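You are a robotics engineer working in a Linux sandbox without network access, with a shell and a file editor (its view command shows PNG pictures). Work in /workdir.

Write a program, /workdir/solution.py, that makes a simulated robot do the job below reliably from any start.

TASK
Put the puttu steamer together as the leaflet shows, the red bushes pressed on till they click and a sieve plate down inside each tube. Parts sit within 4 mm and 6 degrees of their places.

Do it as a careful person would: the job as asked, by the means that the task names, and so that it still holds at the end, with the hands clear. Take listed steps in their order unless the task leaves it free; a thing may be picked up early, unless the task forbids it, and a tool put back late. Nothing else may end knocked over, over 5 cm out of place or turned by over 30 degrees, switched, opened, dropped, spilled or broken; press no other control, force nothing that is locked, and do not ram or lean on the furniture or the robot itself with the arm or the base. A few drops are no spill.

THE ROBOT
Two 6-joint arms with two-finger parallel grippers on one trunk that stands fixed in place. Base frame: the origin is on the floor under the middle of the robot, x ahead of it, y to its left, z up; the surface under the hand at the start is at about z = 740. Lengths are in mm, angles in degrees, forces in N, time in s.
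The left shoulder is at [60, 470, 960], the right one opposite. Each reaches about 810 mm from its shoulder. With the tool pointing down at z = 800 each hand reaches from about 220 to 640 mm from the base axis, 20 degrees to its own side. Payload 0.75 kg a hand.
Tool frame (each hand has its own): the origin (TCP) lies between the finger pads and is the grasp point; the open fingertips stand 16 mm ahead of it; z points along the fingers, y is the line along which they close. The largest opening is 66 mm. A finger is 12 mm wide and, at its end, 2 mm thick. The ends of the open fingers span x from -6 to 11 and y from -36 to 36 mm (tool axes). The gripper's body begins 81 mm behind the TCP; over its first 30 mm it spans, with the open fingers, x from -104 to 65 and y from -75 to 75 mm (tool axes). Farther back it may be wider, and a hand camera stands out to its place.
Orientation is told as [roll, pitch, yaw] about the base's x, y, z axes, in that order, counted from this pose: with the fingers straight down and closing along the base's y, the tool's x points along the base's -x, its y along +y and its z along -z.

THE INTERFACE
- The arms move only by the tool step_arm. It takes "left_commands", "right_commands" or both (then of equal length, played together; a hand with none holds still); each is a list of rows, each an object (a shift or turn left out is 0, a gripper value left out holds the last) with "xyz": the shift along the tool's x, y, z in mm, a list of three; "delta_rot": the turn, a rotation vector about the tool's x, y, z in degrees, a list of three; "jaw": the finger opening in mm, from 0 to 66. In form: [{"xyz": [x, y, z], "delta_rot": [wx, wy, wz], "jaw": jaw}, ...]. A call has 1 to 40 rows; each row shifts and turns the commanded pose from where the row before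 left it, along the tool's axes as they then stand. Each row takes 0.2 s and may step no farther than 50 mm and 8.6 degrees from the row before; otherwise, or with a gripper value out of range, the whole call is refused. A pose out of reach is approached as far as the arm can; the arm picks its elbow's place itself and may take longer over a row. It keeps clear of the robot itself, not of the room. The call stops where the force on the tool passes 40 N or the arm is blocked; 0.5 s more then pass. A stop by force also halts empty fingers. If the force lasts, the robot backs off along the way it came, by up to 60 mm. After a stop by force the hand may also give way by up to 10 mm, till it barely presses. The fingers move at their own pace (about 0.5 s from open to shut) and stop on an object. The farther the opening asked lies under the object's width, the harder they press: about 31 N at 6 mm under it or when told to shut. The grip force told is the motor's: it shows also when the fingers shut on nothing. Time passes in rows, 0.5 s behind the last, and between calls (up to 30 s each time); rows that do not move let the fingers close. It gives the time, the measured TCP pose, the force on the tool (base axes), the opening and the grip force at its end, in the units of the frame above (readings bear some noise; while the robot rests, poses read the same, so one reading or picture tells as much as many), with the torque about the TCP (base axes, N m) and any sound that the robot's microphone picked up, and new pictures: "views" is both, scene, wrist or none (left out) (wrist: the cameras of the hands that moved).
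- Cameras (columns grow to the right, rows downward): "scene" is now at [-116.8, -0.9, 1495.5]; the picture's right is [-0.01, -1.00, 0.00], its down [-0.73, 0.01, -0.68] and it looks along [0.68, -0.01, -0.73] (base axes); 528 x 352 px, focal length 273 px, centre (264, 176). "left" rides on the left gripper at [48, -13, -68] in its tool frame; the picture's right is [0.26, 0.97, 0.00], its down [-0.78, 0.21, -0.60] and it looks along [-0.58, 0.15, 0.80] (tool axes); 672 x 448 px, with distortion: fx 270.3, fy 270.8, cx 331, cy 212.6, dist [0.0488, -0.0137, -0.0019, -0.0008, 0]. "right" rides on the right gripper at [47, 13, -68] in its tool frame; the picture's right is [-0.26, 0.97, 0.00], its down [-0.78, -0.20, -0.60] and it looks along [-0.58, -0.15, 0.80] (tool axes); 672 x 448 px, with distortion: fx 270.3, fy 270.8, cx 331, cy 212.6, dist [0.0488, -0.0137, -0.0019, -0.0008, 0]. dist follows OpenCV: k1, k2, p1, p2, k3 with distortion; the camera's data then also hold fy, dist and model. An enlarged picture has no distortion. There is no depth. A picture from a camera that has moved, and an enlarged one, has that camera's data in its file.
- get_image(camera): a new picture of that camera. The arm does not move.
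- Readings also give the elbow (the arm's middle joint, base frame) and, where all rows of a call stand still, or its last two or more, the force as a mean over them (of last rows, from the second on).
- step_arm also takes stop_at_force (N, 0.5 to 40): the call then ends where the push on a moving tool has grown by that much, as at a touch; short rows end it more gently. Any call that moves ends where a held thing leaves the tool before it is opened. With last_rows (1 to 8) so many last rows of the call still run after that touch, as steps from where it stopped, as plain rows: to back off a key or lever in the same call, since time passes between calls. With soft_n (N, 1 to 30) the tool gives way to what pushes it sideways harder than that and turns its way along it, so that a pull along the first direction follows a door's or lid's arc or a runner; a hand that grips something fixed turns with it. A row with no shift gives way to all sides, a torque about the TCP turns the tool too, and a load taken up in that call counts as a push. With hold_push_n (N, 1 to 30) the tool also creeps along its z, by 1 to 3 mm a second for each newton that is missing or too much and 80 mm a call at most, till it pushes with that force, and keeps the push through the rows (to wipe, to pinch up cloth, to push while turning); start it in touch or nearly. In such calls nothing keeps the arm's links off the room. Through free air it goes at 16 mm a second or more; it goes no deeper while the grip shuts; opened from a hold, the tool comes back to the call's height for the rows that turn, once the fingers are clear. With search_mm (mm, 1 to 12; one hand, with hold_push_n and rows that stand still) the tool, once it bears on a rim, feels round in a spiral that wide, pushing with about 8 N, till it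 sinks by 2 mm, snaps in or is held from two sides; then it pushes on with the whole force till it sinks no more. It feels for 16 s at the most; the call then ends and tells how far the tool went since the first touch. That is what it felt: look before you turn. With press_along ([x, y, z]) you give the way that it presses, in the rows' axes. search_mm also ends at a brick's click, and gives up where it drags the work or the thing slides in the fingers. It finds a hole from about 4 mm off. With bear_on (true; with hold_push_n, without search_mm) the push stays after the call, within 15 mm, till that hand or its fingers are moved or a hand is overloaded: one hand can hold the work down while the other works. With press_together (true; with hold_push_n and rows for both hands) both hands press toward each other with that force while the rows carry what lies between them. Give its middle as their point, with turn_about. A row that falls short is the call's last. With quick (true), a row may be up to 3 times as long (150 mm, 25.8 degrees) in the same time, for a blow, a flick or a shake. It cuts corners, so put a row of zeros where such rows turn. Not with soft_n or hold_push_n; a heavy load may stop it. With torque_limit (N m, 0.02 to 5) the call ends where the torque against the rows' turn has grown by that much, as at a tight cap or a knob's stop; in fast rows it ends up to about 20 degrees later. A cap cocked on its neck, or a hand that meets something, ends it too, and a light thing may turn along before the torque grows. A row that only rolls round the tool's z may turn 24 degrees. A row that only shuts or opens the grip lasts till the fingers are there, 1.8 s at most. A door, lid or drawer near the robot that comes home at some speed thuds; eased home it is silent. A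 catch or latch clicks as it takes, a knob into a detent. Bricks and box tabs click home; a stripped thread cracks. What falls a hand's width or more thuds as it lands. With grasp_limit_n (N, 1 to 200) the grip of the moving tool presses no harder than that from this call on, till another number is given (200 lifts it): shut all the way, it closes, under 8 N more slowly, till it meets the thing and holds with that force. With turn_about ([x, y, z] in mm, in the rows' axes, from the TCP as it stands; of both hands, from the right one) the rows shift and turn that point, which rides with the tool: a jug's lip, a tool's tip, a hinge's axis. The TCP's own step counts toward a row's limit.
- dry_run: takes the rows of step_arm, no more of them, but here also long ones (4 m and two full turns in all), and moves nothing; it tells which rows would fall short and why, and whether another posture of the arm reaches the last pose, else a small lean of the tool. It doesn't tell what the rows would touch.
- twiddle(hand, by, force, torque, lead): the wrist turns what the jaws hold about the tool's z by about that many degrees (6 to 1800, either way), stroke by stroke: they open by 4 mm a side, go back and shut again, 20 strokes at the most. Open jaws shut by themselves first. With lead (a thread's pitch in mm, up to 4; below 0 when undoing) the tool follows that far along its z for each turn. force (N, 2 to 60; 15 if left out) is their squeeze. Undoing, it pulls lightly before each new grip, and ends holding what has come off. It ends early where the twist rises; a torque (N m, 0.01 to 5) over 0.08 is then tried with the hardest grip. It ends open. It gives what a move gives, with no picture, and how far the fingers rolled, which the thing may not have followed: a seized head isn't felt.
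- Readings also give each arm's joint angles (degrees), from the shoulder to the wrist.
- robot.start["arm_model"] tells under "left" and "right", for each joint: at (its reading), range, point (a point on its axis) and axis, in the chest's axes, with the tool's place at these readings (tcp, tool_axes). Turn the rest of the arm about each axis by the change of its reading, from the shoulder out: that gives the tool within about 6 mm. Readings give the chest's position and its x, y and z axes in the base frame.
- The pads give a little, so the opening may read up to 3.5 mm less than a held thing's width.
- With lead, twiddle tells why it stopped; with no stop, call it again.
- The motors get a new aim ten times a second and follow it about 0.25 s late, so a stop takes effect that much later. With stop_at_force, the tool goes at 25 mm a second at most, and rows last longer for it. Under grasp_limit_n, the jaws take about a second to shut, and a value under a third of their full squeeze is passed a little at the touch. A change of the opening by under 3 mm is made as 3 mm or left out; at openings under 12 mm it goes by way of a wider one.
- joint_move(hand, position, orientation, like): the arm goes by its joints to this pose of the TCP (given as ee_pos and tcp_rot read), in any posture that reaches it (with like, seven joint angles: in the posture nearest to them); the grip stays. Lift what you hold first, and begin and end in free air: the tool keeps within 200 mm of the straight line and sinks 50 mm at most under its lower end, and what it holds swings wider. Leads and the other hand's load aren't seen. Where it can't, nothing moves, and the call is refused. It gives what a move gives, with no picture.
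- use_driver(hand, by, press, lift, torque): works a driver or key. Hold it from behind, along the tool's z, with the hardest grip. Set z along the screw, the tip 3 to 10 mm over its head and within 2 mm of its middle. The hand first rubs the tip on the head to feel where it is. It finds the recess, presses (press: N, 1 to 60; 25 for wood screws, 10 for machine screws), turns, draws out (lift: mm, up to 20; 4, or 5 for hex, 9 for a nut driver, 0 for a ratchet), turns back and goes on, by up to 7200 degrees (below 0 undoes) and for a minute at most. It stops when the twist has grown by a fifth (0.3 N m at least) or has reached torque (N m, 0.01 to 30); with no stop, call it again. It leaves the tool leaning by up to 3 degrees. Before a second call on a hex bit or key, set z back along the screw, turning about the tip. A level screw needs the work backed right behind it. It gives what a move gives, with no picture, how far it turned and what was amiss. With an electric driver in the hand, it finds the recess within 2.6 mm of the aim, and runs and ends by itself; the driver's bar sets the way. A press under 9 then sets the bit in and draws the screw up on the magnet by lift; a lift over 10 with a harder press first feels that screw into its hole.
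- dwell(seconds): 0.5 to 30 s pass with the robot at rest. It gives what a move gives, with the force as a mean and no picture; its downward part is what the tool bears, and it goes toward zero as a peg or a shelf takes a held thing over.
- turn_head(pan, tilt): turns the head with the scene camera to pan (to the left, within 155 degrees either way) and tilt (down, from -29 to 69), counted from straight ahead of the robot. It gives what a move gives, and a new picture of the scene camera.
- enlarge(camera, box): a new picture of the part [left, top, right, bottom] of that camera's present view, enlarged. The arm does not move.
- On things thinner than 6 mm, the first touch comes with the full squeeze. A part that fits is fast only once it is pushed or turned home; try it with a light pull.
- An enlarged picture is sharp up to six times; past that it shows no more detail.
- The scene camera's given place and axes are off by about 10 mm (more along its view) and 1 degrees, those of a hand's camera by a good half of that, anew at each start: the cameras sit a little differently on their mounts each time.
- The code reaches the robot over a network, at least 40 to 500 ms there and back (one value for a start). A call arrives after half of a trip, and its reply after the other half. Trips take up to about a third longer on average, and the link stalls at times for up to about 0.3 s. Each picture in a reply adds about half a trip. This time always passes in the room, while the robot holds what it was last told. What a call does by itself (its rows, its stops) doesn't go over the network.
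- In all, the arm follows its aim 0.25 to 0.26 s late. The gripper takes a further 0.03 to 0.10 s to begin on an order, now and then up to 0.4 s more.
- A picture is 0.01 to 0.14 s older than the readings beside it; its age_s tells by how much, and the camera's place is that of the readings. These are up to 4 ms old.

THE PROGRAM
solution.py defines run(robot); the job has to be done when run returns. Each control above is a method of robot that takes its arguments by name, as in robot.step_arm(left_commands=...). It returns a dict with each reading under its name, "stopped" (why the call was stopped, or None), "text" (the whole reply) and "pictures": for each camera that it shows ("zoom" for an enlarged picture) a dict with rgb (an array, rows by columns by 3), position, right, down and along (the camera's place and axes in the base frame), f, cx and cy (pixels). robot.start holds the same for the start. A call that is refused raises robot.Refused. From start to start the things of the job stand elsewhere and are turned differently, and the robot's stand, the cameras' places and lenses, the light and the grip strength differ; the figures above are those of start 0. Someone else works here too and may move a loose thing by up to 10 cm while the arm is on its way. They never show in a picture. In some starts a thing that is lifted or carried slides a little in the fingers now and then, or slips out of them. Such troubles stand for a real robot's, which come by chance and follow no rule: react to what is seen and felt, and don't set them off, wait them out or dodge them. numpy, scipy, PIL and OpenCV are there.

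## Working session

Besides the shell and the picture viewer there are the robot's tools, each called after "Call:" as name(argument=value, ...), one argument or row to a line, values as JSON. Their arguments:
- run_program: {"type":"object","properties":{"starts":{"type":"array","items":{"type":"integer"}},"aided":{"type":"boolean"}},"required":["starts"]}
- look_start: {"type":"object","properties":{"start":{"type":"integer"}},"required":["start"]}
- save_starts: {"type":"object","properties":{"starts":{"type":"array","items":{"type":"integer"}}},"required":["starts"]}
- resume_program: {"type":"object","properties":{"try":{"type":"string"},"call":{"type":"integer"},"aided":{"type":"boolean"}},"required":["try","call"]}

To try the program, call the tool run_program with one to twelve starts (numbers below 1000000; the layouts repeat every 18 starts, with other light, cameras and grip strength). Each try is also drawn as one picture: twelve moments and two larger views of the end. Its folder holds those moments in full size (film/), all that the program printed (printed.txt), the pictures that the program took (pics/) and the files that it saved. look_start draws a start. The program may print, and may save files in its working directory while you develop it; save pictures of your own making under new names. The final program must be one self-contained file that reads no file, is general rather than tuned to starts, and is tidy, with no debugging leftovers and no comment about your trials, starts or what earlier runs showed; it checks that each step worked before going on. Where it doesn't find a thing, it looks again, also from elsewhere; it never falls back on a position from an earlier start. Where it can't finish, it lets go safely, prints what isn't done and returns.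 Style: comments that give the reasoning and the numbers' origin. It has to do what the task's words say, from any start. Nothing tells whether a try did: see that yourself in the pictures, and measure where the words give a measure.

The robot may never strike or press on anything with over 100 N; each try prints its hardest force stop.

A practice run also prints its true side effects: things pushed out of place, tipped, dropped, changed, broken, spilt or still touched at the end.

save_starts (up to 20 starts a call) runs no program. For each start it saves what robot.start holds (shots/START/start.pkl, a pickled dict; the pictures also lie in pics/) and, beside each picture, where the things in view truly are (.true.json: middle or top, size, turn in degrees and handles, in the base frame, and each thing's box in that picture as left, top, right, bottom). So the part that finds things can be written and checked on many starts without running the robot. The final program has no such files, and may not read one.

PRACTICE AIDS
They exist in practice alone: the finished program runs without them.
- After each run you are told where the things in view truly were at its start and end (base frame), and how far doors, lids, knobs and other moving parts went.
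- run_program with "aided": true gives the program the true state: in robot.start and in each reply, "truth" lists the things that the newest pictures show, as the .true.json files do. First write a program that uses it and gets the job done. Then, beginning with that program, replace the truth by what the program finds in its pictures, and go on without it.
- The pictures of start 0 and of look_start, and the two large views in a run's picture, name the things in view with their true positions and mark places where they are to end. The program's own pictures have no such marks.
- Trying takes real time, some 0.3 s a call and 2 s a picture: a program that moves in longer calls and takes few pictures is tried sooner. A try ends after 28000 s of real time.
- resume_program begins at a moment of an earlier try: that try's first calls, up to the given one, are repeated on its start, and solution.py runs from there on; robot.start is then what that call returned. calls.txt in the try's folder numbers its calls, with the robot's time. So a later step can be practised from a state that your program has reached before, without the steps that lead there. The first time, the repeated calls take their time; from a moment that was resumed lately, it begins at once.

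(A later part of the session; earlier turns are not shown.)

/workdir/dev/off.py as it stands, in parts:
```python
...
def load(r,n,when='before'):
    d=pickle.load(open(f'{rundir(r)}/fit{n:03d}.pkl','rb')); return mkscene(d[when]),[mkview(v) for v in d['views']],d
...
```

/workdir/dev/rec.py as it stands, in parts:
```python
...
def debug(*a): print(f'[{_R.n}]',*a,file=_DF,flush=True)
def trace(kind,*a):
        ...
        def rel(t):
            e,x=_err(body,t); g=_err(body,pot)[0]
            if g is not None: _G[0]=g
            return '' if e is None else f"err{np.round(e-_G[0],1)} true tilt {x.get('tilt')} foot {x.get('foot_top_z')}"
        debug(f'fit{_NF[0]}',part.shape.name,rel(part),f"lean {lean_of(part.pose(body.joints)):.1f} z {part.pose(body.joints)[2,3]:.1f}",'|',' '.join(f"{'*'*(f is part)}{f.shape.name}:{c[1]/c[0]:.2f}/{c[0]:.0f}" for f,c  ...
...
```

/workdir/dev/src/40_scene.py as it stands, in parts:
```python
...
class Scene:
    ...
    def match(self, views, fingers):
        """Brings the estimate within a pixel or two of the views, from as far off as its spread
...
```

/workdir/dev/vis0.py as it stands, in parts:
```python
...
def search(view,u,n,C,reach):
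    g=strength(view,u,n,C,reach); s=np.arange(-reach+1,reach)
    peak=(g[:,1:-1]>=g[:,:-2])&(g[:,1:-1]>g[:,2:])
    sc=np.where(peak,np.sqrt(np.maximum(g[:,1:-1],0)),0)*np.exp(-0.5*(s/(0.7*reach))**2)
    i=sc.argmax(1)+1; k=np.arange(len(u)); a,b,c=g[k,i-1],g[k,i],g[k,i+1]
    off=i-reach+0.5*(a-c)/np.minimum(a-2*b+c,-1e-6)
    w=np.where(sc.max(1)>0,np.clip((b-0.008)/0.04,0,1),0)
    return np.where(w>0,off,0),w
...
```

Call:
run_program(
  starts=[0,1,3,4],
  aided=true,
)

```text
start 0: the program ran to its end; ended at 1305 s after 1219 calls; force stops 0; side effects: none; picture: runs/024_start0/film.png
truly, at the start (base frame, mm): steamer pot middle [428.0, -15.0, 780.0], turned -97.0 degrees; nozzle lid middle [437.0, 246.0, 762.0], turned -6.0 degrees; puttu tube middle [633.0, -431.0, 803.0], turned -139.0 degrees; sieve plate middle [602.0, -107.0, 797.0], turned -65.0 degrees; vented cap middle [423.0, -475.0, 760.0], turned -76.0 degrees; puttu tube middle [489.0, -278.0, 803.0], turned 39.0 degrees; sieve plate middle [398.0, -309.0, 797.0], turned 66.0 degrees; vented cap middle [434.0, -184.0, 760.0], turned -171.0 degrees; puttu tube middle [308.0, -447.0, 803.0], turned -180.0 degrees; sieve plate middle [260.0, -289.0, 797.0], turned 99.0 degrees; vented cap middle [251.0, -45.0, 760.0], turned 167.0 degrees; rubber bush middle [230.0, 175.0, 747.0], turned -178.0 degrees; rubber bush middle [265.0, 52.0, 747.0], turned 95.0 degrees; rubber bush middle [267.0, 408.0, 747.0], turned 168.0 degrees; leaflet middle [667.0, 292.0, 873.0], turned -85.0 degrees
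truly, at the end (base frame, mm): steamer pot middle [428.0, -15.0, 780.0], turned -97.0 degrees; nozzle lid middle [427.0, -15.0, 834.0], turned -88.0 degrees; puttu tube middle [475.0, -13.0, 886.0], turned -96.0 degrees; sieve plate middle [402.0, 25.0, 901.0], turned -87.0 degrees; vented cap middle [402.0, 26.0, 960.0], turned 55.0 degrees; puttu tube middle [405.0, -57.0, 886.0], turned 64.0 degrees; sieve plate middle [475.0, -14.0, 901.0], turned 149.0 degrees; vented cap middle [474.0, -13.0, 960.0], turned 140.0 degrees; puttu tube middle [402.0, 25.0, 886.0], turned 140.0 degrees; sieve plate middle [405.0, -57.0, 901.0], turned 17.0 degrees; vented cap middle [405.0, -57.0, 960.0], turned 106.0 degrees
the fingers met something over the bush
the bush stays 18 mm over its place
the bush is not where it was
cpu 70 calls 1219

start 1: the program ran to its end; ended at 1373 s after 1265 calls; force stops 0; side effects: none; picture: runs/024_start1/film.png
truly, at the start (base frame, mm): steamer pot middle [416.0, 87.0, 780.0], turned 179.0 degrees; nozzle lid middle [498.0, 375.0, 762.0], turned -68.0 degrees; puttu tube middle [495.0, -125.0, 803.0], turned 176.0 degrees; sieve plate middle [628.0, -74.0, 797.0], turned -87.0 degrees; vented cap middle [264.0, -11.0, 760.0], turned -108.0 degrees; puttu tube middle [615.0, 13.0, 803.0], turned -100.0 degrees; sieve plate middle [431.0, -208.0, 797.0], turned -53.0 degrees; vented cap middle [279.0, -148.0, 760.0], turned -103.0 degrees; puttu tube middle [588.0, -250.0, 803.0], turned -6.0 degrees; sieve plate middle [509.0, -309.0, 797.0], turned -171.0 degrees; vented cap middle [232.0, -293.0, 760.0], turned -88.0 degrees; rubber bush middle [275.0, 173.0, 747.0], turned -57.0 degrees; rubber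 bush middle [323.0, 321.0, 747.0], turned -83.0 degrees; rubber bush middle [277.0, 433.0, 747.0], turned -81.0 degrees
truly, at the end (base frame, mm): steamer pot middle [416.0, 87.0, 780.0], turned 179.0 degrees; nozzle lid middle [415.0, 87.0, 834.0], turned -133.0 degrees; puttu tube middle [425.0, 134.0, 886.0], turned -120.0 degrees; vented cap middle [450.0, 55.0, 960.0], turned -43.0 degrees; puttu tube middle [370.0, 73.0, 886.0], turned -65.0 degrees; vented cap middle [425.0, 134.0, 960.0], turned -17.0 degrees; puttu tube middle [450.0, 55.0, 886.0], turned 56.0 degrees; vented cap middle [370.0, 74.0, 960.0], turned -177.0 degrees
no free way for the right arm
cpu 70 calls 1265

start 3: the program ran to its end; ended at 1509 s after 1326 calls; force stops 0; side effects: none; picture: runs/024_start3/film.png
truly, at the start (base frame, mm): steamer pot middle [380.0, 67.0, 780.0], turned 101.0 degrees; nozzle lid middle [430.0, 333.0, 762.0], turned -21.0 degrees; puttu tube middle [617.0, -10.0, 803.0], turned -162.0 degrees; sieve plate middle [453.0, -354.0, 797.0], turned 4.0 degrees; vented cap middle [495.0, -149.0, 760.0], turned -166.0 degrees; puttu tube middle [387.0, -157.0, 803.0], turned -150.0 degrees; sieve plate middle [322.0, -258.0, 797.0], turned -27.0 degrees; vented cap middle [513.0, -263.0, 760.0], turned -19.0 degrees; puttu tube middle [717.0, -130.0, 803.0], turned 32.0 degrees; sieve plate middle [257.0, -379.0, 797.0], turned 4.0 degrees; vented cap middle [343.0, -403.0, 760.0], turned -23.0 degrees; rubber bush middle [272.0, 220.0, 747.0], turned 8.0 degrees; rubber bush middle [273.0, 294.0, 747.0], turned 105.0 degrees; rubber bush middle [236.0, 405.0, 747.0], turned 24.0 degrees; leaflet middle [700.0, 278.0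, 873.0], turned -97.0 degrees
truly, at the end (base frame, mm): steamer pot middle [380.0, 67.0, 780.0], turned 101.0 degrees; nozzle lid middle [379.0, 67.0, 834.0], turned -52.0 degrees; puttu tube middle [386.0, 21.0, 886.0], turned -100.0 degrees; sieve plate middle [417.0, 95.0, 901.0], turned 41.0 degrees; vented cap middle [386.0, 20.0, 960.0], turned 170.0 degrees; puttu tube middle [417.0, 96.0, 886.0], turned -76.0 degrees; sieve plate middle [386.0, 20.0, 901.0], turned 2.0 degrees; vented cap middle [418.0, 95.0, 960.0], turned -15.0 degrees; puttu tube middle [335.0, 84.0, 886.0], turned 24.0 degrees; sieve plate middle [335.0, 84.0, 901.0], turned 105.0 degrees; vented cap middle [334.0, 84.0, 960.0], turned 136.0 degrees
the tube stays 13 mm over its place
the tube stays 12 mm over its place
the tube stays 17 mm over its place
the right arm stopped: stopped in row 1 (right hand): the held thing left the tool; the commanded pose is now the measured one
cpu 80 calls 1326

start 4: the program ran to its end; ended at 1613 s after 1436 calls; force stops 0; side effects: none; picture: runs/024_start4/film.png
truly, at the start (base frame, mm): steamer pot middle [348.0, 41.0, 780.0], turned -179.0 degrees; nozzle lid middle [466.0, 278.0, 762.0], turned -71.0 degrees; puttu tube middle [601.0, -253.0, 803.0], turned -70.0 degrees; sieve plate middle [440.0, -106.0, 797.0], turned -160.0 degrees; vented cap middle [321.0, -119.0, 760.0], turned -66.0 degrees; puttu tube middle [692.0, -279.0, 803.0], turned -76.0 degrees; sieve plate middle [332.0, -352.0, 797.0], turned 153.0 degrees; vented cap middle [396.0, -267.0, 760.0], turned 98.0 degrees; puttu tube middle [532.0, -114.0, 803.0], turned -160.0 degrees; sieve plate middle [486.0, -275.0, 797.0],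 turned 34.0 degrees; vented cap middle [255.0, -228.0, 760.0], turned 171.0 degrees; rubber bush middle [540.0, 13.0, 747.0], turned 80.0 degrees; rubber bush middle [276.0, 348.0, 747.0], turned 148.0 degrees; rubber bush middle [444.0, 475.0, 747.0], turned -127.0 degrees
truly, at the end (base frame, mm): steamer pot middle [348.0, 41.0, 780.0], turned -179.0 degrees; nozzle lid middle [349.0, 40.0, 834.0], turned -132.0 degrees; puttu tube middle [384.0, 8.0, 886.0], turned -35.0 degrees; vented cap middle [384.0, 8.0, 960.0], turned -124.0 degrees; puttu tube middle [304.0, 26.0, 886.0], turned -61.0 degrees; sieve plate middle [360.0, 86.0, 901.0], turned -54.0 degrees; vented cap middle [360.0, 87.0, 960.0], turned 69.0 degrees; puttu tube middle [359.0, 86.0, 886.0], turned -136.0 degrees; sieve plate middle [304.0, 25.0, 901.0], turned 27.0 degrees; vented cap middle [303.0, 26.0, 960.0], turned 93.0 degrees
the bush stays 12 mm over its place
the sieve is not where it was
the sieve is not where it was
the sieve is not where it was
cpu 90 calls 1436
```

```bash
cd /workdir/runs; sed -n '/route lid/,$p' 024_start3/debug.txt | grep -v '^  ' | sed -E 's/true tilt/tt/; s/ \| .*\*([a-z]+:[^ ]*)/ *\1/; s/ T \[.*//' | cut -c1-150
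```

```text
[100] route lid [424. 333.] 0.6 left 0 [373.  67. 812.]
[106] fit23 lid err[ 1.  -0.5 -0.4] tt 0 foot [740.0, 784.0] lean 0.1 z 739.4 *lid:0.92/373
[126] width 19.4 off [-0.9  -0.23 -0.2 ]
[135] fit24 lid err[ 0.9 -1.  -0.9] tt 1 foot [784.0, 830.0] lean 0.5 z 784.0 *lid:0.65/259
[140] fit25 lid err[ 0.2 -0.6  0.1] tt 1 foot [866.0, 914.0] lean 0.9 z 868.0 *lid:0.56/259 tube:0.01/61
[155] rests at -0.1
[165] fit26 lid err[ 0.5 -0.5 -0.3] tt 0 foot [812.0, 856.0] lean 0.1 z 811.5 *lid:0.90/362
[165] sits [ 0.52 -0.54 -0.34] 0.1
[166] route bush [266. 220.] 5.3 left 0 [411.  95. 823.]
[172] fit27 bush err[ 0.7 -0.1  0.7] tt 0 foot [740.0, 755.0] lean 0.2 z 740.1 *bush:0.86/290 pot:0.00/11
[188] width 45.6 off [ 0.68 -0.39 -1.11]
[197] fit28 bush err[ 0.6 -1.1 -1.1] tt 0 foot [786.0, 802.0] lean 3.1 z 785.2 *bush:0.82/194
[202] fit29 bush err[ 0.3 -0.4 -0.8] tt 4 foot [890.0, 909.0] lean 2.7 z 891.6 *bush:0.75/274
[219] rests at 1.4
[229] fit30 bush err[ 0.4 -0.6 -1.1] tt 0 foot [825.0, 840.0] lean 2.0 z 824.3 *bush:0.74/294
[229] sits [0.36 0.2  0.66] 2.0
[229] press left [-1.85  1.67  1.09]
[234] fit31 bush err[ 0.6 -0.6 -1.2] tt 0 foot [825.0, 840.0] lean 2.2 z 824.1 *bush:0.80/298
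[247] press e [ 0.6 -0.2 -1. ] rot [-0.3 -0.1  0.2] F [0.2, -0.9, 15.8]
[248] >> heard: snap
[248] press e [ 0.8  0.4 -1.7] rot [-0.3 -0.   0.3] F [0.5, -0.2, 17.4]
[258] fit32 bush err[ 0.6 -0.4 -0.4] tt 0 foot [824.0, 839.0] lean 2.4 z 823.8 *bush:0.65/286
[258] sits [ 41.04 -23.57  12.28] 2.4
[259] route bush [267. 294.] 7.3 left 0 [380.  21. 824.]
[265] fit33 bush err[ 1.2 -0.8  0.8] tt 0 foot [740.0, 755.0] lean 0.3 z 740.0 *bush:0.85/293 lid:0.49/35 tube:0.10/10
[281] width 45.1 off [ 0.35 -0.53 -1.12]
[290] fit34 bush err[ 1.3 -0.5 -0.6] tt 1 foot [785.0, 801.0] lean 2.8 z 784.6 *bush:0.80/218
[295] fit35 bush err[ 1.8 -1.1 -0.8] tt 2 foot [891.0, 909.0] lean 0.5 z 891.4 *bush:0.70/210
[311] rests at 6.7
[321] fit36 bush err[ 1.2 -0.5 -1.4] tt 0 foot [825.0, 840.0] lean 2.2 z 823.8 *bush:0.73/273
[321] sits [-0.65 -0.84  0.25] 2.2
[321] press left [-69.45  14.18  -0.01]
[326] fit37 bush err[ 1.2 -0.5 -1.4] tt 0 foot [825.0, 840.0] lean 2.4 z 823.9 *bush:0.77/266
[339] >> heard: snap
[339] press e [ 1.1 -1.3 -1. ] rot [-0.5 -0.   0.2] F [5.0, -6.4, 18.5]
[349] fit38 bush err[ 1.1 -0.5 -0.5] tt 0 foot [824.0, 839.0] lean 2.5 z 823.6 *bush:0.52/299
[349] sits [-41.2  -24.31  12.14] 2.5
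[350] route bush [229. 405.] 14.8 left 24 [330.  85. 824.]
[356] fit39 bush err[ 0.9 -0.9  0.9] tt 0 foot [740.0, 755.0] lean 0.1 z 740.1 *bush:0.71/301
[372] width 45.9 off [-1.06 -1.15 -0.18]
[381] fit40 bush err[ 1.5 -0.9  0.1] tt 0 foot [786.0, 801.0] lean 0.3 z 785.2 *bush:0.80/219
[386] fit41 bush err[ 2.1 -0.1 -0.5] tt 0 foot [890.0, 906.0] lean 1.2 z 889.6 *bush:0.66/150
[402] rests at 1.6
[412] fit42 bush err[ 1.4 -0.6 -0.4] tt 0 foot [825.0, 840.0] lean 2.3 z 824.6 *bush:0.70/241
[412] sits [ 0.26 -0.41  1.13] 2.3
[412] press left [-39.92   1.09   2.06]
[417] fit43 bush err[ 1.3 -0.6 -0.7] tt 0 foot [825.0, 840.0] lean 2.1 z 824.3 *bush:0.71/301
[430] >> heard: snap
[430] press e [ 0.1 -0.4 -0.9] rot [-0.3  0.1 -0.2] F [0.8, -0.2, 21.5]
[440] fit44 bush err[ 1.3 -0.7  0. ] tt 0 foot [824.0, 839.0] lean 2.2 z 823.9 *bush:0.58/297
[440] sits [ 0.19 46.42 12.61] 2.2
[441] route tube [ 380. -157.] 2.1 right 35 [411.  96. 823.]
[447] fit45 tube err[ 0.5 -0.6  0.2] tt 0 foot [740.0, 865.0] lean 0.1 z 740.1 *tube:0.59/199
[468] width 55.4 off [ 0.82 -0.22 -0.13]
[477] fit46 tube err[ 0.1 -0.7  0.2] tt 0 foot [786.0, 911.0] lean 0.4 z 785.0 *tube:0.42/276
[482] fit47 tube err[ 1.8 -0.3  0.4] tt 2 foot [887.0, 1014.0] lean 1.7 z 888.3 *tube:0.53/309
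[500] rests at 1.5
[510] fit48 tube err[ 2.3 -0.8  0.3] tt 0 foot [824.0, 949.0] lean 0.4 z 823.2 *tube:0.66/285
[510] sits [ 0.53 -0.51  0.13] 0.4
[511] route tube [611.  -9.] 5.8 right 45 [380.  20. 823.]
[517] fit49 tube err[ 1.2 -0.5 -0.1] tt 0 foot [740.0, 865.0] lean 0.2 z 739.7 *tube:0.70/229
[539] width 55.4 off [-3.72 -0.44 -4.06]
[548] fit50 tube err[ 0.8 -0.7  0.4] tt 1 foot [785.0, 911.0] lean 0.1 z 785.3 *tube:0.53/211
[553] fit51 tube err[ 2.  -0.1 -0.6] tt 3 foot [905.0, 1033.0] lean 3.1 z 905.3 *tube:0.44/335
[577] rests at 0.6
[587] fit52 tube err[ 1.3 -0.4  0.9] tt 0 foot [824.0, 949.0] lean 0.6 z 823.8 *tube:0.65/348
[587] sits [-0.72  0.41  0.9 ] 0.6
[588] route tube [ 711. -130.] 8.8 right 54 [330.  85. 824.]
[594] fit53 tube err[ 1.  -0.5 -0.3] tt 0 foot [740.0, 865.0] lean 0.1 z 739.6 *tube:0.65/213
[616] width 54.5 off [-2.18 -1.52 -0.95]
[625] fit54 tube err[ 1.9 -0.4 -0.3] tt 0 foot [783.0, 908.0] lean 0.9 z 781.6 *tube:0.63/221
[630] fit55 tube err[ 3.3 -1.5 -0.3] tt 4 foot [950.0, 1080.0] lean 2.8 z 951.7 *tube:0.32/137 tube:0.19/48
[646] rests at 13.1
[646] TROUBLE the tube stays 13 mm over its place
[656] fit56 tube err[ 2.9 -0.2 -0.3] tt 1 foot [881.0, 1007.0] lean 1.5 z 880.6 *tube:0.44/181 tube:0.50/90 tube:0.30/144
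[671] rests at 11.7
[671] TROUBLE the tube stays 12 mm over its place
[681] fit57 tube err[ 3.8 -0.7  0.1] tt 3 foot [899.0, 1028.0] lean 2.4 z 901.1 *tube:0.36/145 tube:0.46/129
[697] rests at 17.1
[697] TROUBLE the tube stays 17 mm over its place
[707] fit58 tube err[ 2.  -0.2  0.1] tt 3 foot [883.0, 1011.0] lean 2.6 z 884.0 *tube:0.41/185 tube:0.31/150
[725] rests at 0.6
[735] fit59 tube err[ 1.5 -0.5  2.9] tt 0 foot [824.0, 949.0] lean 2.0 z 825.8 *tube:0.39/192 tube:0.41/166
[735] sits [1.02 0.8  2.07] 2.0
[736] route sieve [ 447. -354.] 7.6 right 12 [270. -30. 740.]
[742] fit60 sieve err[ 1.4 -0.7  0.7] tt 0 foot [740.0, 854.0] lean 0.1 z 740.1 *sieve:1.00/79
[759] width 11.6 off [-1.    0.21 -0.59]
[768] fit61 sieve err[ 1.4 -1.1  0.7] tt 0 foot [787.0, 901.0] lean 0.5 z 787.1 *sieve:1.00/111
[773] fit62 sieve err[ 1.  -0.9  0.7] tt 0 foot [782.0, 896.0] lean 0.7 z 782.0 *sieve:1.00/121
[786] rests at 0.6
[796] fit63 sieve err[ 0.7 -0.5  0.7] tt 0 foot [740.0, 854.0] lean 0.0 z 740.1 *sieve:1.00/102 tube:0.41/225 tube:0.28/54
[796] sits [0.18 0.53 0.08] 0.0
[797] route sieve [270. -29.] 2.4 left 12 [411.  96. 841.]
[803] fit64 sieve err[ 0.8 -0.4  0.6] tt 0 foot [740.0, 854.0] lean 0.1 z 740.0 *sieve:1.00/88
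[820] width 11.6 off [ 0.27 -0.85 -1.2 ]
[829] fit65 sieve err[ 1.2 -1.1 -0.4] tt 0 foot [787.0, 902.0] lean 0.9 z 786.9 *sieve:1.00/119 tube:0.46/28
[834] fit66 sieve err[ 2.7 -2.4  0.2] tt 2 foot [995.0, 1111.0] lean 0.6 z 995.5 *sieve:0.46/124 bush:0.00/20 tube:0.44/143
[855] rests at 41.0
[865] fit67 sieve err[ 1.4  0.1 -1.3] tt 0 foot [844.0, 958.0] lean 0.3 z 842.1 *sieve:0.59/13
[865] sits [-0.13 -0.59  0.95] 0.3
[866] route sieve [ 315. -259.] 8.2 right 0 [270. -90. 740.]
[872] fit68 sieve err[ 0.5 -0.6  0.7] tt 0 foot [740.0, 854.0] lean 0.0 z 740.1 *sieve:0.99/96
[889] width 11.6 off [-0.11 -0.7   0.08]
[898] fit69 sieve err[ 0.9 -1.2  0.3] tt 0 foot [786.0, 901.0] lean 0.3 z 785.7 *sieve:1.00/113 lid:0.09/11
[903] fit70 sieve err[ 1.3 -0.2  0.1] tt 1 foot [785.0, 900.0] lean 0.9 z 785.4 *sieve:1.00/118 tube:0.18/17
[906] >> stopped in row 1 (right hand): the held thing left the tool; the commanded pose is now the measured one
[906] TROUBLE the right arm stopped: stopped in row 1 (right hand): the held thing left the tool; the commanded pose is now the measured one
[922] detect scene sieve 1.0 [272. -92.]
[922] route sieve [271. -91.] 2.8 left 24 [380.  20. 842.]
[928] fit73 sieve err[1.2 0.2 0.5] tt 0 foot [740.0, 854.0] lean 0.1 z 739.9 *sieve:1.00/68 tube:0.25/12
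[945] width 11.6 off [-1.64 -0.25 -0.97]
[954] fit74 sieve err[ 1.5 -1.  -0.5] tt 1 foot [785.0, 900.0] lean 0.4 z 784.9 *sieve:1.00/93
[959] fit75 sieve err[ 1.4 -0.3 -0.2] tt 0 foot [982.0, 1097.0] lean 0.8 z 982.2 *sieve:0.81/113 tube:0.50/206
[980] rests at 40.7
[990] fit76 sieve err[ 1.1  0.6 -1.7] tt 0 foot [844.0, 958.0] lean 0.4 z 841.8 | 
[990] sits [0. 0. 0.] 0.4
[991] route sieve [ 250. -379.] 10.1 right 24 [270. -30. 740.]
[997] fit77 sieve err[ 0.3 -0.1  1. ] tt 0 foot [740.0, 854.0] lean 0.2 z 740.5 *sieve:1.00/68
[1014] width 11.3 off [ 0.26  0.34 -1.11]
[1023] fit78 sieve err[ 0.6 -0.2  2.1] tt 0 foot [786.0, 900.0] lean 0.3 z 787.6 *sieve:1.00/96
[1028] fit79 sieve err[ 1.2 -1.4  0.2] tt 1 foot [775.0, 890.0] lean 0.2 z 775.7 *sieve:1.00/84 tube:0.46/153
[1040] rests at 0.1
[1050] fit80 sieve err[ 1.6 -0.4  0.5] tt 0 foot [740.0, 854.0] lean 0.0 z 740.0 *sieve:1.00/65 tube:0.48/75
[1050] sits [ 1.31  0.89 -0.02] 0.0
[1051] route sieve [271. -29.] 1.6 left 12 [329.  84. 844.]
[1057] fit81 sieve err[ 1.7 -0.4  0.4] tt 0 foot [740.0, 854.0] lean 0.1 z 739.8 *sieve:1.00/86
[1074] width 11.6 off [-0.62  0.21 -1.76]
[1083] fit82 sieve err[ 2.  -1.1 -0. ] tt 0 foot [786.0, 900.0] lean 0.8 z 785.4 *sieve:1.00/119 tube:0.41/27
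[1088] fit83 sieve err[ 1.6 -1.6  0.9] tt 3 foot [996.0, 1113.0] lean 1.7 z 998.4 *sieve:0.47/125 bush:0.00/20 tube:0.48/270
[1120] rests at 0.9
[1130] fit84 sieve err[0.7 0.3 0.1] tt 0 foot [844.0, 958.0] lean 1.8 z 843.6 | tube:0.42/379
[1130] sits [0. 0. 0.] 1.8
[1131] route cap [ 506. -264.] 3.3 right 45 [410.  95. 938.]
[1137] fit85 cap err[ 1.2 -0.7  0.3] tt 0 foot [740.0, 780.0] lean 0.1 z 739.8 *cap:0.89/141
[1154] width 18.1 off [ 0.8   1.26 -0.73]
[1163] fit86 cap err[ 0.1 -0.3  0.1] tt 1 foot [787.0, 829.0] lean 1.0 z 787.6 *cap:0.71/135 tube:0.01/23
[1168] fit87 cap err[1.  0.1 0.7] tt 1 foot [994.0, 1036.0] lean 1.4 z 995.2 *cap:0.44/135
[1184] rests at 1.7
[1194] fit88 cap err[1.1 0.3 0.4] tt 0 foot [940.0, 980.0] lean 0.3 z 939.9 *cap:0.60/188
[1194] sits [ 0.51 -1.17  1.73] 0.3
[1195] route cap [ 488. -150.] 1.3 right 24 [379.  20. 939.]
[1201] fit89 cap err[ 0.6 -0.4  0.2] tt 0 foot [740.0, 780.0] lean 0.2 z 739.7 *cap:0.98/174
[1218] width 18.1 off [ 1.49  0.62 -0.09]
[1227] fit90 cap err[ 1.3 -0.4  0.3] tt 0 foot [785.0, 825.0] lean 0.6 z 784.8 *cap:0.75/132
[1232] fit91 cap err[ 1.  -0.1  0.6] tt 4 foot [993.0, 1039.0] lean 4.2 z 996.2 *cap:0.40/124
[1251] rests at 1.5
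[1261] fit92 cap err[1.4 0.1 0.9] tt 0 foot [940.0, 980.0] lean 0.2 z 940.4 *cap:0.87/208
[1261] sits [-0.68 -0.58  1.62] 0.2
[1262] route cap [ 335. -404.] 3.1 right 35 [326.  83. 940.]
[1268] fit93 cap err[ 0.1 -0.5  0.6] tt 0 foot [740.0, 780.0] lean 0.1 z 740.1 *cap:0.90/150
[1285] width 18.1 off [ 0.01 -0.25  0.37]
[1294] fit94 cap err[ 0.8 -1.2  0.6] tt 0 foot [785.0, 826.0] lean 0.3 z 786.1 *cap:0.63/87
[1299] fit95 cap err[0.6 0.  0.1] tt 6 foot [984.0, 1033.0] lean 4.8 z 988.7 *cap:0.48/130 tube:0.40/35
[1314] rests at 0.6
[1324] fit96 cap err[1.2 0.1 1.2] tt 0 foot [940.0, 980.0] lean 0.2 z 940.7 *cap:0.86/192 tube:0.49/78
[1324] sits [ 0.54 -0.31  0.25] 0.2
[1326] missing [] errs sieve[-6.7 -0.7 -1.9] sieve[-7.5 -0.4 -0.6] cap[-7.  -0.6  0.7] lid[-6.9 -1.1 -0.5] cap[-7.3 -0.4  0.2] tube[-7.2 -0.3  1.9] tu
[1326] left tool [0.13 0.42 0.4 ] cam [ 57.38 -12.97 -74.27]
[1326] right tool [-0.33  0.37  0.13] cam [ 53.36   8.77 -67.26]
```

View /workdir/runs/024_start3/film.png

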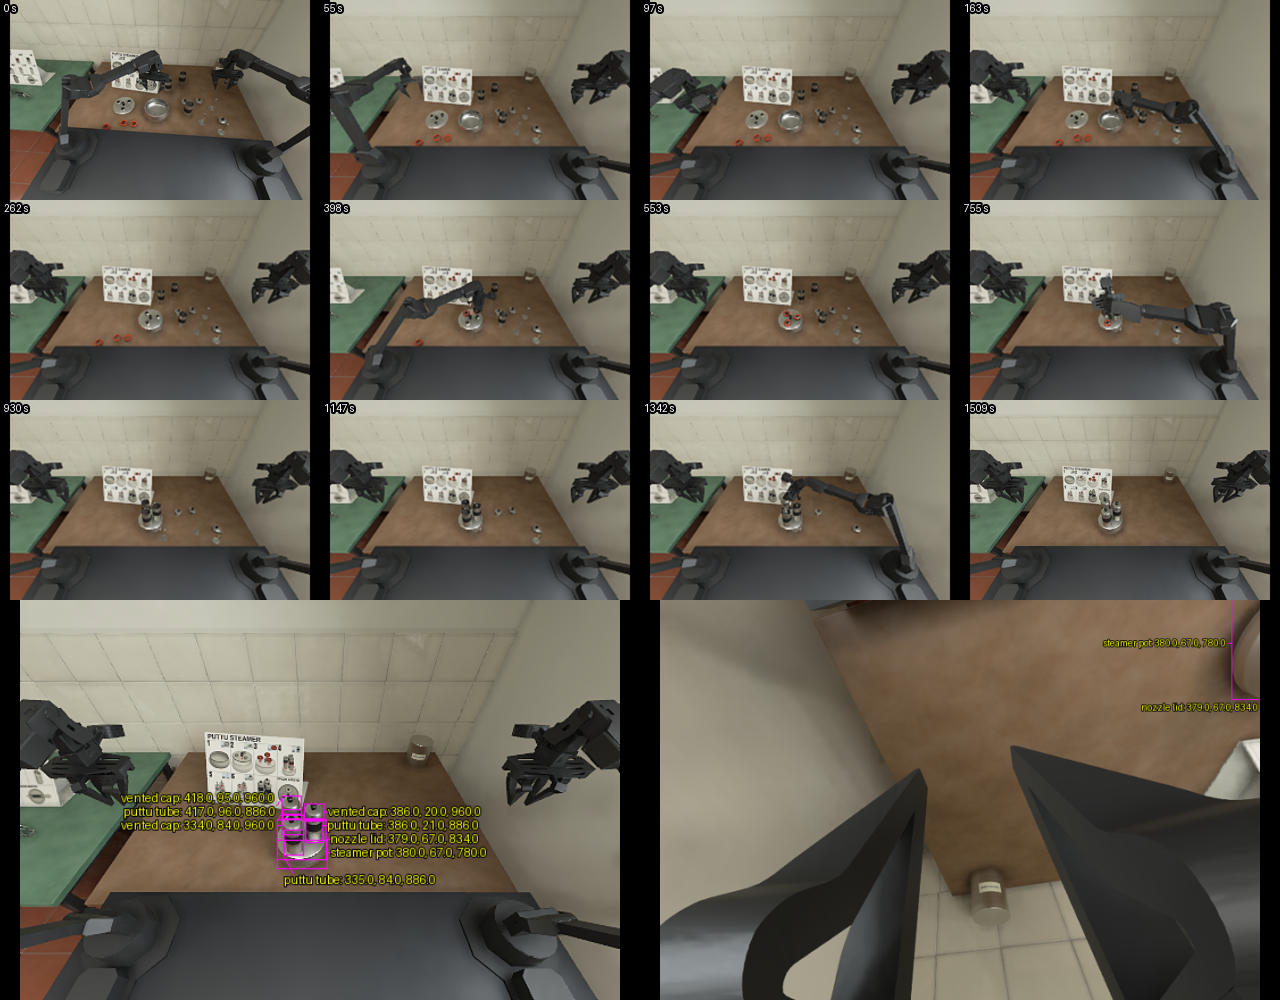

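```bash
cd /workdir/dev; cat > brief.py <<'E'
import sys,re,glob
import numpy as np
for r in sys.argv[1:]:
  for d in sorted(glob.glob(f'/workdir/runs/*{r}*')):
    print('==',d.split('/')[-1]); out=''
    for l in open(d+'/debug.txt'):
        m=re.match(r'\[(\d+)\] (.*)',l)
        if not m: continue
        n,t=m.groups()
        if t.startswith('route'):
            w=re.sub(r'[\[\]]',' ',t).split(); out+=f"\n{n} {w[1]}({w[2][:-1]},{w[3][:-1]}) c{w[4]} {w[5][0]}{w[6]}{'>T' if w[-1]=='740.' else ''}"
        elif t.startswith('fit'):
            e=re.search(r'err\[([^\]]*)\] true tilt (\d+).*lean ([\d.]+)',t); s=re.search(r'\*\w+:([\d.]+)/(\d+)',t)
            if e: v=np.array(e[1].split(),float); out+=f" |{t.split()[0][3:]} {np.hypot(*v[:2]):.1f} {e[2]}/{float(e[3]):.0f} {s[1][1:] if s and s[1][0]=='0' else '1' if s else '-'}"
        elif t.startswith('rests'): out+=' R'+t.split()[-1]
        elif t.startswith('TROUBLE'): out+=' !!'+t[8:70]
        elif 'heard' in t: out+=' '+t[10:30].upper()
        elif t.startswith(('unseen','detect')) and int(n)>100 or 'Traceback' in t: out+=' ['+t[:50]+']'
    print(out.strip())
E
python3 brief.py 024_start0 024_start1 024_start4
```

```text
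== 024_start0
[detect left bush 1.0 [234. 172.]]
113 lid(441,243) c1.4 l24 |26 0.5 0/0 .95 |27 0.5 0/1 .63 |28 0.7 2/2 .68 R-0.5 |29 0.5 0/0 .94
184 bush(268,49) c11.4 l24 |30 0.3 0/0 .89 !!the fingers met something over the bush
210 bush(234,172) c11.4 l35 |31 0.9 0/0 .72 |32 0.4 0/1 .67 |33 0.6 1/1 .44 R18.0 !!the bush stays 18 mm over its place |34 1.1 0/0 .47 R1.4 |35 2.3 0/1 .78 |36 1.6 0/1 .70 SNAP |37 1.4 0/1 .49
324 bush(268,49) c6.9 r12 |38 52.3 0/0 .00 !!the bush is not where it was [detect scene bush 1.0 [308.  14.]]
349 bush(308,15) c6.8 r12 |41 1.2 0/0 .82 |42 1.3 0/1 .71 |43 1.4 1/1 .53 R10.5 |44 1.2 0/1 .69 |45 1.1 0/1 .73 SNAP |46 2.0 0/1 .54
443 bush(270,405) c10.4 l24 |47 1.6 0/0 .82 |48 1.5 0/0 .72 |49 1.0 1/1 .60 R1.5 |50 1.7 0/1 .67 |51 1.7 0/1 .77 SNAP |52 1.5 0/1 .45
537 tube(635,-434) c1.2 r24 |53 1.6 0/0 .72 |54 2.1 1/0 .67 |55 1.9 0/0 .58 R10.2 |56 2.1 0/0 .74
604 tube(492,-281) c0.2 r12 |57 1.7 0/0 .82 |58 1.5 0/0 .71 |59 1.7 2/2 .55 R1.5 |60 1.4 0/0 .74
677 tube(311,-450) c3.7 r24 |61 1.3 0/0 .77 |62 1.4 0/0 .72 |63 2.1 1/1 .46 R1.3 |64 1.7 0/0 .66
751 sieve(401,-312) c11.5 r35 |65 1.3 0/0 1 |66 2.0 0/0 1 |67 1.4 1/1 .74 R97.9 |68 1.7 0/0 -
813 sieve(263,-291) c3.8 r24 |69 0.5 0/0 1 |70 1.8 0/1 1 |71 2.0 1/1 .76 R2.3 |72 1.3 0/0 -
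889 sieve(605,-110) c10.7 r35>T |73 1.3 0/0 1 |74 2.0 0/0 1 |75 2.4 2/2 1 R0.2 |76 1.4 0/0 1
950 sieve(301,60) c3.6 l24 |77 1.5 0/0 1 |78 2.2 0/0 1 |79 2.3 1/1 .78 R2.0 |80 2.3 0/0 -
1028 cap(436,-188) c1.9 r35 |81 1.4 0/0 .92 |82 0.8 0/0 .75 |83 2.0 1/0 .52 R1.1 |84 1.8 0/0 .80
1092 cap(253,-48) c0.9 r12 |85 1.0 0/0 .94 |86 0.6 0/0 .79 |87 2.4 1/1 .74 R0.6 |88 1.4 0/0 .92
1156 cap(425,-479) c2.1 r24 |89 1.8 0/0 .96 |90 1.6 1/1 .73 |91 1.5 2/1 .68 R0.8 |92 1.9 0/0 .91
== 024_start1
100 lid(499,374) c0.5 l12 |23 1.0 0/0 .93 |24 1.5 0/0 .71 |25 0.5 1/1 .59 R-0.4 |26 0.8 0/0 .87
166 bush(276,172) c6.4 l12 |27 0.6 0/0 .80 |28 1.2 0/2 .69 |29 0.9 2/2 .79 R0.9 |30 1.4 0/2 .69 |31 1.5 0/2 .71 SNAP |32 1.6 0/2 .59
256 bush(324,319) c5.2 l0 |33 1.8 0/0 .90 |34 1.8 0/2 .73 |35 1.4 2/3 .59 R1.6 |36 1.3 0/3 .66 |37 1.4 0/3 .68 SNAP |38 2.3 0/3 .60
348 bush(278,431) c10.9 l24 |39 2.0 0/0 .82 |40 1.5 0/1 .81 |41 2.1 1/1 .71 R0.9 |42 2.4 0/2 .66 |43 2.4 0/2 .68 SNAP |44 2.6 0/2 .62
442 tube(590,-251) c2.2 r35 |45 2.5 0/0 .76 |46 2.6 0/0 .54 |47 2.9 2/2 .56 R1.8 |48 2.4 0/0 .66
513 tube(497,-126) c6.0 r24>T |49 2.2 0/0 .73 |50 2.5 0/0 .65 |51 1.8 1/1 .53 R0.9 |52 1.8 0/0 .60
579 tube(271,91) c0.1 l12 |53 2.1 0/0 .76 |54 2.2 0/0 .59 |55 2.3 4/4 .52 R0.9 |56 2.1 0/0 .70
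653 tube(616,12) c6.6 l45 |57 1.9 0/0 .75 |58 1.6 0/0 .52 |59 3.2 2/2 .55 R1.4 |60 2.3 0/2 .41
725 sieve(510,-311) c9.8 r12>T |61 2.2 0/0 1 |62 2.2 0/1 1 |63 2.6 1/0 1 R-0.3 |64 2.1 0/0 1
786 sieve(360,-60) c4.7 l24 |65 2.1 0/0 1 |66 1.5 0/0 1 |67 1.5 1/2 .81 R2.2 |68 1.5 0/0 -
865 sieve(432,-210) c7.7 r24>T |69 1.6 0/0 1 |70 2.5 0/0 1 |71 3.0 0/0 1 R-0.2 |72 1.9 0/0 1
926 sieve(269,90) c1.7 l12 |73 1.9 0/0 1 |74 2.4 0/0 1 |75 2.6 2/1 .49 R2.8 |76 1.5 0/0 .62
1003 sieve(629,-76) c11.4 r45>T |77 1.0 0/1 1 |78 1.1 0/1 1 !!no free way for the right arm |79 2.0 1/1 .47 R89.8 THUD |80 2.4 0/0 -
1067 cap(265,-14) c1.8 l24 |81 2.4 0/0 .96 |82 2.1 0/0 .81 |83 2.5 2/1 .53 R1.1 |84 2.1 0/0 .88
1135 cap(280,-150) c4.3 l35 |85 2.3 0/0 .98 |86 2.6 1/1 .75 |87 1.6 2/4 .32 R1.1 |88 2.4 0/0 .77
1200 cap(233,-296) c3.8 r35 |89 2.1 0/0 .91 |90 2.4 0/0 .79 |91 3.1 1/1 .74 R0.7 |92 2.8 0/0 .87
== 024_start4
100 lid(461,277) c0.5 l12 |23 0.6 0/0 .94 |24 0.9 0/0 .73 |25 0.5 2/2 .68 R-0.2 |26 0.9 0/0 .84
166 bush(438,474) c6.3 l12 |27 1.7 0/0 .88 |28 1.1 1/2 .64 |29 1.5 1/2 .78 R12.2 !!the bush stays 12 mm over its place |30 0.9 4/2 .63 R10.9 |31 0.7 0/2 .77 |32 0.6 0/3 .77 SNAP |33 0.6 0/3 .70
282 bush(271,347) c8.0 l0 |34 1.0 0/0 .89 |35 0.5 1/4 .62 |36 0.4 3/2 .58 R1.8 |37 0.7 0/0 .72 |38 0.7 0/0 .69 SNAP |39 0.8 0/0 .58
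372 bush(535,13) c14.6 l45 |40 0.9 0/0 .98 |41 0.4 0/2 .62 |42 0.9 2/3 .48 R2.4 |43 0.8 0/2 .66 |44 0.7 0/2 .61 SNAP |45 0.6 0/2 .49
465 tube(598,-253) c0.7 r24 |46 1.1 0/0 .76 |47 1.2 0/0 .63 |48 0.6 3/3 .62 R1.5 |49 0.6 0/0 .71
536 tube(529,-114) c2.3 r35 |50 0.3 0/0 .82 |51 0.1 0/0 .65 |52 0.7 3/3 .63 R0.0 |53 0.6 0/0 .57
611 tube(688,-279) c2.1 r35 |54 0.7 0/0 .81 |55 1.8 0/0 .60 |56 0.7 3/1 .53 R0.8 |57 1.4 0/2 .44
688 sieve(436,-106) c4.8 r24 |58 0.4 0/0 1 |59 1.2 0/0 1 |60 1.9 2/1 .96 R27.2 |61 0.5 0/0 -
760 sieve(483,-276) c13.4 r35>T |62 1.6 0/0 1 |63 1.2 0/1 1 |64 0.4 1/0 .98 R-0.3 |65 0.8 0/0 -
823 sieve(510,0) c5.9 l24 |66 0.8 0/0 - !!the sieve is not where it was [detect left sieve 1.0 [509.   1.]]
891 sieve(509,1) c7.5 l24 |80 0.2 0/0 - !!the sieve is not where it was [detect left sieve 1.0 [509.   1.]]
959 sieve(328,-353) c13.0 r45>T |94 1.6 0/0 1 |95 2.6 0/1 1 |96 0.4 0/1 1 R-0.3 |97 1.0 0/0 1
1022 sieve(271,211) c2.0 l12 |98 1.2 0/0 .98 |99 1.3 0/0 1 |100 1.3 1/0 .82 R3.4 |101 0.9 0/0 .26
1098 sieve(509,0) c6.0 r24 |102 0.4 0/0 - !!the sieve is not where it was [detect right sieve 1.0 [507.  -2.]]
1171 sieve(509,-1) c6.8 r24 |117 0.6 0/0 1 |118 0.1 0/0 1 |119 1.4 2/2 .68 R40.8 |120 1.0 0/1 -
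1240 cap(316,-121) c1.2 r24 |121 1.0 0/0 .91 |122 1.1 0/0 .74 |123 1.2 1/2 .60 R1.3 |124 0.8 0/0 .92
1306 cap(391,-269) c2.2 r35 |125 0.4 0/0 .91 |126 1.5 0/0 .81 |127 0.2 1/1 .65 R0.9 |128 0.6 0/0 .88
1371 cap(249,-231) c1.8 r24 |129 1.5 0/0 .97 |130 1.5 0/0 .79 |131 1.3 1/1 .71 R-0.5 |132 0.9 0/0 .87
```

```bash
cd /workdir/dev; cat > tr.py <<'E'
import sys,pickle,glob,re,numpy as np
np.set_printoptions(precision=1,suppress=True,linewidth=200,sign=' ',floatmode='fixed')
d=glob.glob(f'/workdir/runs/*{sys.argv[1]}')[-1]; L=pickle.load(open(d+'/log.pkl','rb'))
F={int(l.split()[0]):re.findall(r'F\[([^\]]*)\] w(\S+)',l) for l in open(d+'/replies.txt')}
for a,b in zip(sys.argv[2::2],sys.argv[3::2]):
  for e in L:
    if e[0]=='track' and int(a)<=e[1]<=int(b):
        f=F[e[1]][e[2]=='right']; z=(e[3][:3,:3]@e[4]+e[3][:3,3])[2]
        print(e[1],f'{z:.1f}',e[5],'want',(e[7]-e[6])[[1,2,4]],'got',(e[9]-e[6])[[1,2,4]],'cmd-q',(e[8]-e[9])[[1,2,4]],'Fz',f[0].split()[-1])
  print('q',[e for e in L if e[0]=='track' and e[1]<=int(b)][-1][9])
E
grep -n "rests\|TROUBLE" ../runs/024_start0/debug.txt | sed -n '2,3p;10p' | cut -c1-60;  grep "rests at 89" ../runs/024_start1/debug.txt; python3 tr.py 024_start3 843 855; python3 tr.py 024_start0 196 204 796 803
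```

```text
25:[203] TROUBLE the fingers met something over the bush
31:[257] rests at 18.0
92:[666] rests at 1.5
[1056] rests at 89.8
843 951.1 [ 0.2  0.3  0.1] want [-0.1  0.9 -0.9] got [ 0.0  0.7 -0.8] cmd-q [-2.4  0.4 -0.4] Fz 3.3
844 948.6 [ 0.6 -0.2 -1.6] want [-0.2  0.8 -0.6] got [ 0.1  0.7 -0.7] cmd-q [-2.7  0.4 -0.3] Fz 2.4
845 946.1 [ 0.5 -1.1 -0.6] want [-0.3  0.7 -0.5] got [-0.1  0.4 -0.4] cmd-q [-2.7  0.6 -0.5] Fz 3.4
846 943.6 [-0.2  0.0 -1.9] want [-0.3  0.9 -0.7] got [ 0.0  0.7 -0.5] cmd-q [-2.9  0.6 -0.6] Fz 3.3
847 941.1 [-0.6 -0.3 -3.8] want [-0.4  0.8 -0.7] got [-0.1  0.9 -0.7] cmd-q [-3.0  0.3 -0.4] Fz 2.5
848 934.0 [-0.5 -0.5 -2.5] want [-0.5  1.5 -1.4] got [-0.4  1.7 -1.6] cmd-q [-2.9  0.2 -0.3] Fz 2.5
849 926.0 [ 0.6 -0.7 -1.5] want [-0.2  1.5 -1.4] got [ 0.0  1.3 -1.5] cmd-q [-3.1  0.5 -0.4] Fz 2.0
850 918.0 [-0.3 -0.8 -1.4] want [-0.3  1.8 -1.6] got [-0.0  1.5 -1.3] cmd-q [-3.2  0.6 -0.7] Fz 2.6
851 910.0 [ 0.4 -0.5 -0.6] want [-0.3  1.8 -1.8] got [-0.1  1.6 -1.7] cmd-q [-3.2  0.7 -0.6] Fz 1.2
852 902.0 [-0.3 -0.2  0.0] want [-0.2  1.7 -1.7] got [-0.0  1.4 -1.3] cmd-q [-3.2  0.9 -0.9] Fz 2.0
853 894.0 [ 0.4 -0.5  1.2] want [-0.1  1.7 -1.8] got [-0.0  1.4 -1.5] cmd-q [-3.2  1.0 -0.9] Fz 1.0
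854 886.0 [ 1.0 -0.3 -2.0] want [ 0.0  1.7 -1.8] got [ 0.0  2.1 -2.4] cmd-q [-1.9  0.4 -0.1] Fz 1.4
855 878.0 [ 1.2 -0.4  4.0] want [ 0.1  0.9 -0.8] got [-0.0  0.4 -0.5] cmd-q [-1.1  1.1 -0.9] Fz 3.1
q [ 46.1  20.4  74.8   2.4  68.5   3.2]
196 773.0 [ 1.0  0.1  0.7] want [ 0.5  0.1 -0.5] got [ 0.5 -0.1 -0.4] cmd-q [-0.3  0.4 -0.4] Fz 1.7
197 770.6 [-0.1  0.1 -0.2] want [ 0.3  0.2 -0.3] got [ 0.2  0.5 -0.7] cmd-q [-0.2  0.1  0.0] Fz 2.2
198 768.6 [-0.0 -0.9 -0.9] want [ 0.3 -0.2  0.1] got [ 0.5 -0.2  0.0] cmd-q [-0.4 -0.6  0.4] Fz 2.4
199 766.6 [-0.4 -0.6 -0.2] want [ 0.1 -0.1 -0.1] got [ 0.2 -0.1 -0.0] cmd-q [-0.3 -0.5 -0.2] Fz 1.5
200 764.6 [-1.0 -0.1 -0.1] want [ 0.2 -0.0 -0.3] got [ 0.2 -0.0 -0.1] cmd-q [-0.3 -0.2 -0.4] Fz 1.4
201 762.0 [ 0.6  0.1  1.1] want [ 0.4 -0.0 -0.5] got [ 0.2 -0.0 -0.5] cmd-q [-0.2 -0.2 -0.3] Fz 1.5
202 759.4 [ 1.3  0.2  2.0] want [ 0.5 -0.0 -0.3] got [ 0.3 -0.0 -0.3] cmd-q [-0.1 -0.2 -0.2] Fz 5.6
203 756.7 [ 2.9  0.3  4.2] want [ 0.6  0.0 -0.2] got [ 0.1 -0.0 -0.4] cmd-q [ 0.2 -0.1 -0.0] Fz 8.2
q [ 56.4  36.6  99.2  30.3  40.9 -93.3]
796 952.6 [-1.1  0.1 -0.2] want [ 0.1 -0.0 -0.1] got [ 0.0 -0.0  0.2] cmd-q [-1.3 -0.9  0.1] Fz -3.8
797 950.6 [ 0.1  0.6 -0.3] want [-0.0  0.5 -0.7] got [-0.0  0.6 -0.7] cmd-q [-2.3 -0.5  0.1] Fz 3.3
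798 948.1 [-0.1  0.8  1.3] want [-0.1  0.6 -0.5] got [ 0.1  0.0  0.0] cmd-q [-2.8  0.1 -0.4] Fz 3.7
799 945.6 [-0.1  0.6  1.6] want [-0.2  1.2 -1.0] got [-0.4  1.1 -0.9] cmd-q [-2.7 -0.3 -0.1] Fz 3.0
800 943.1 [-0.2  0.0 -0.9] want [ 0.1  0.7 -0.6] got [-0.2  1.2 -1.1] cmd-q [-1.1 -0.9  0.4] Fz 2.1
801 940.6 [-0.3  0.1  1.0] want [ 0.1  0.0 -0.1] got [-0.0  0.2 -0.1] cmd-q [-0.7 -0.8  0.2] Fz 3.1
802 934.3 [ 0.7  0.1  4.9] want [ 0.0  1.3 -1.2] got [ 0.1  0.4 -0.6] cmd-q [-1.3  0.4 -0.6] Fz 2.6
q [-47.6  28.9  56.0  -0.3  59.8  -3.9]
```

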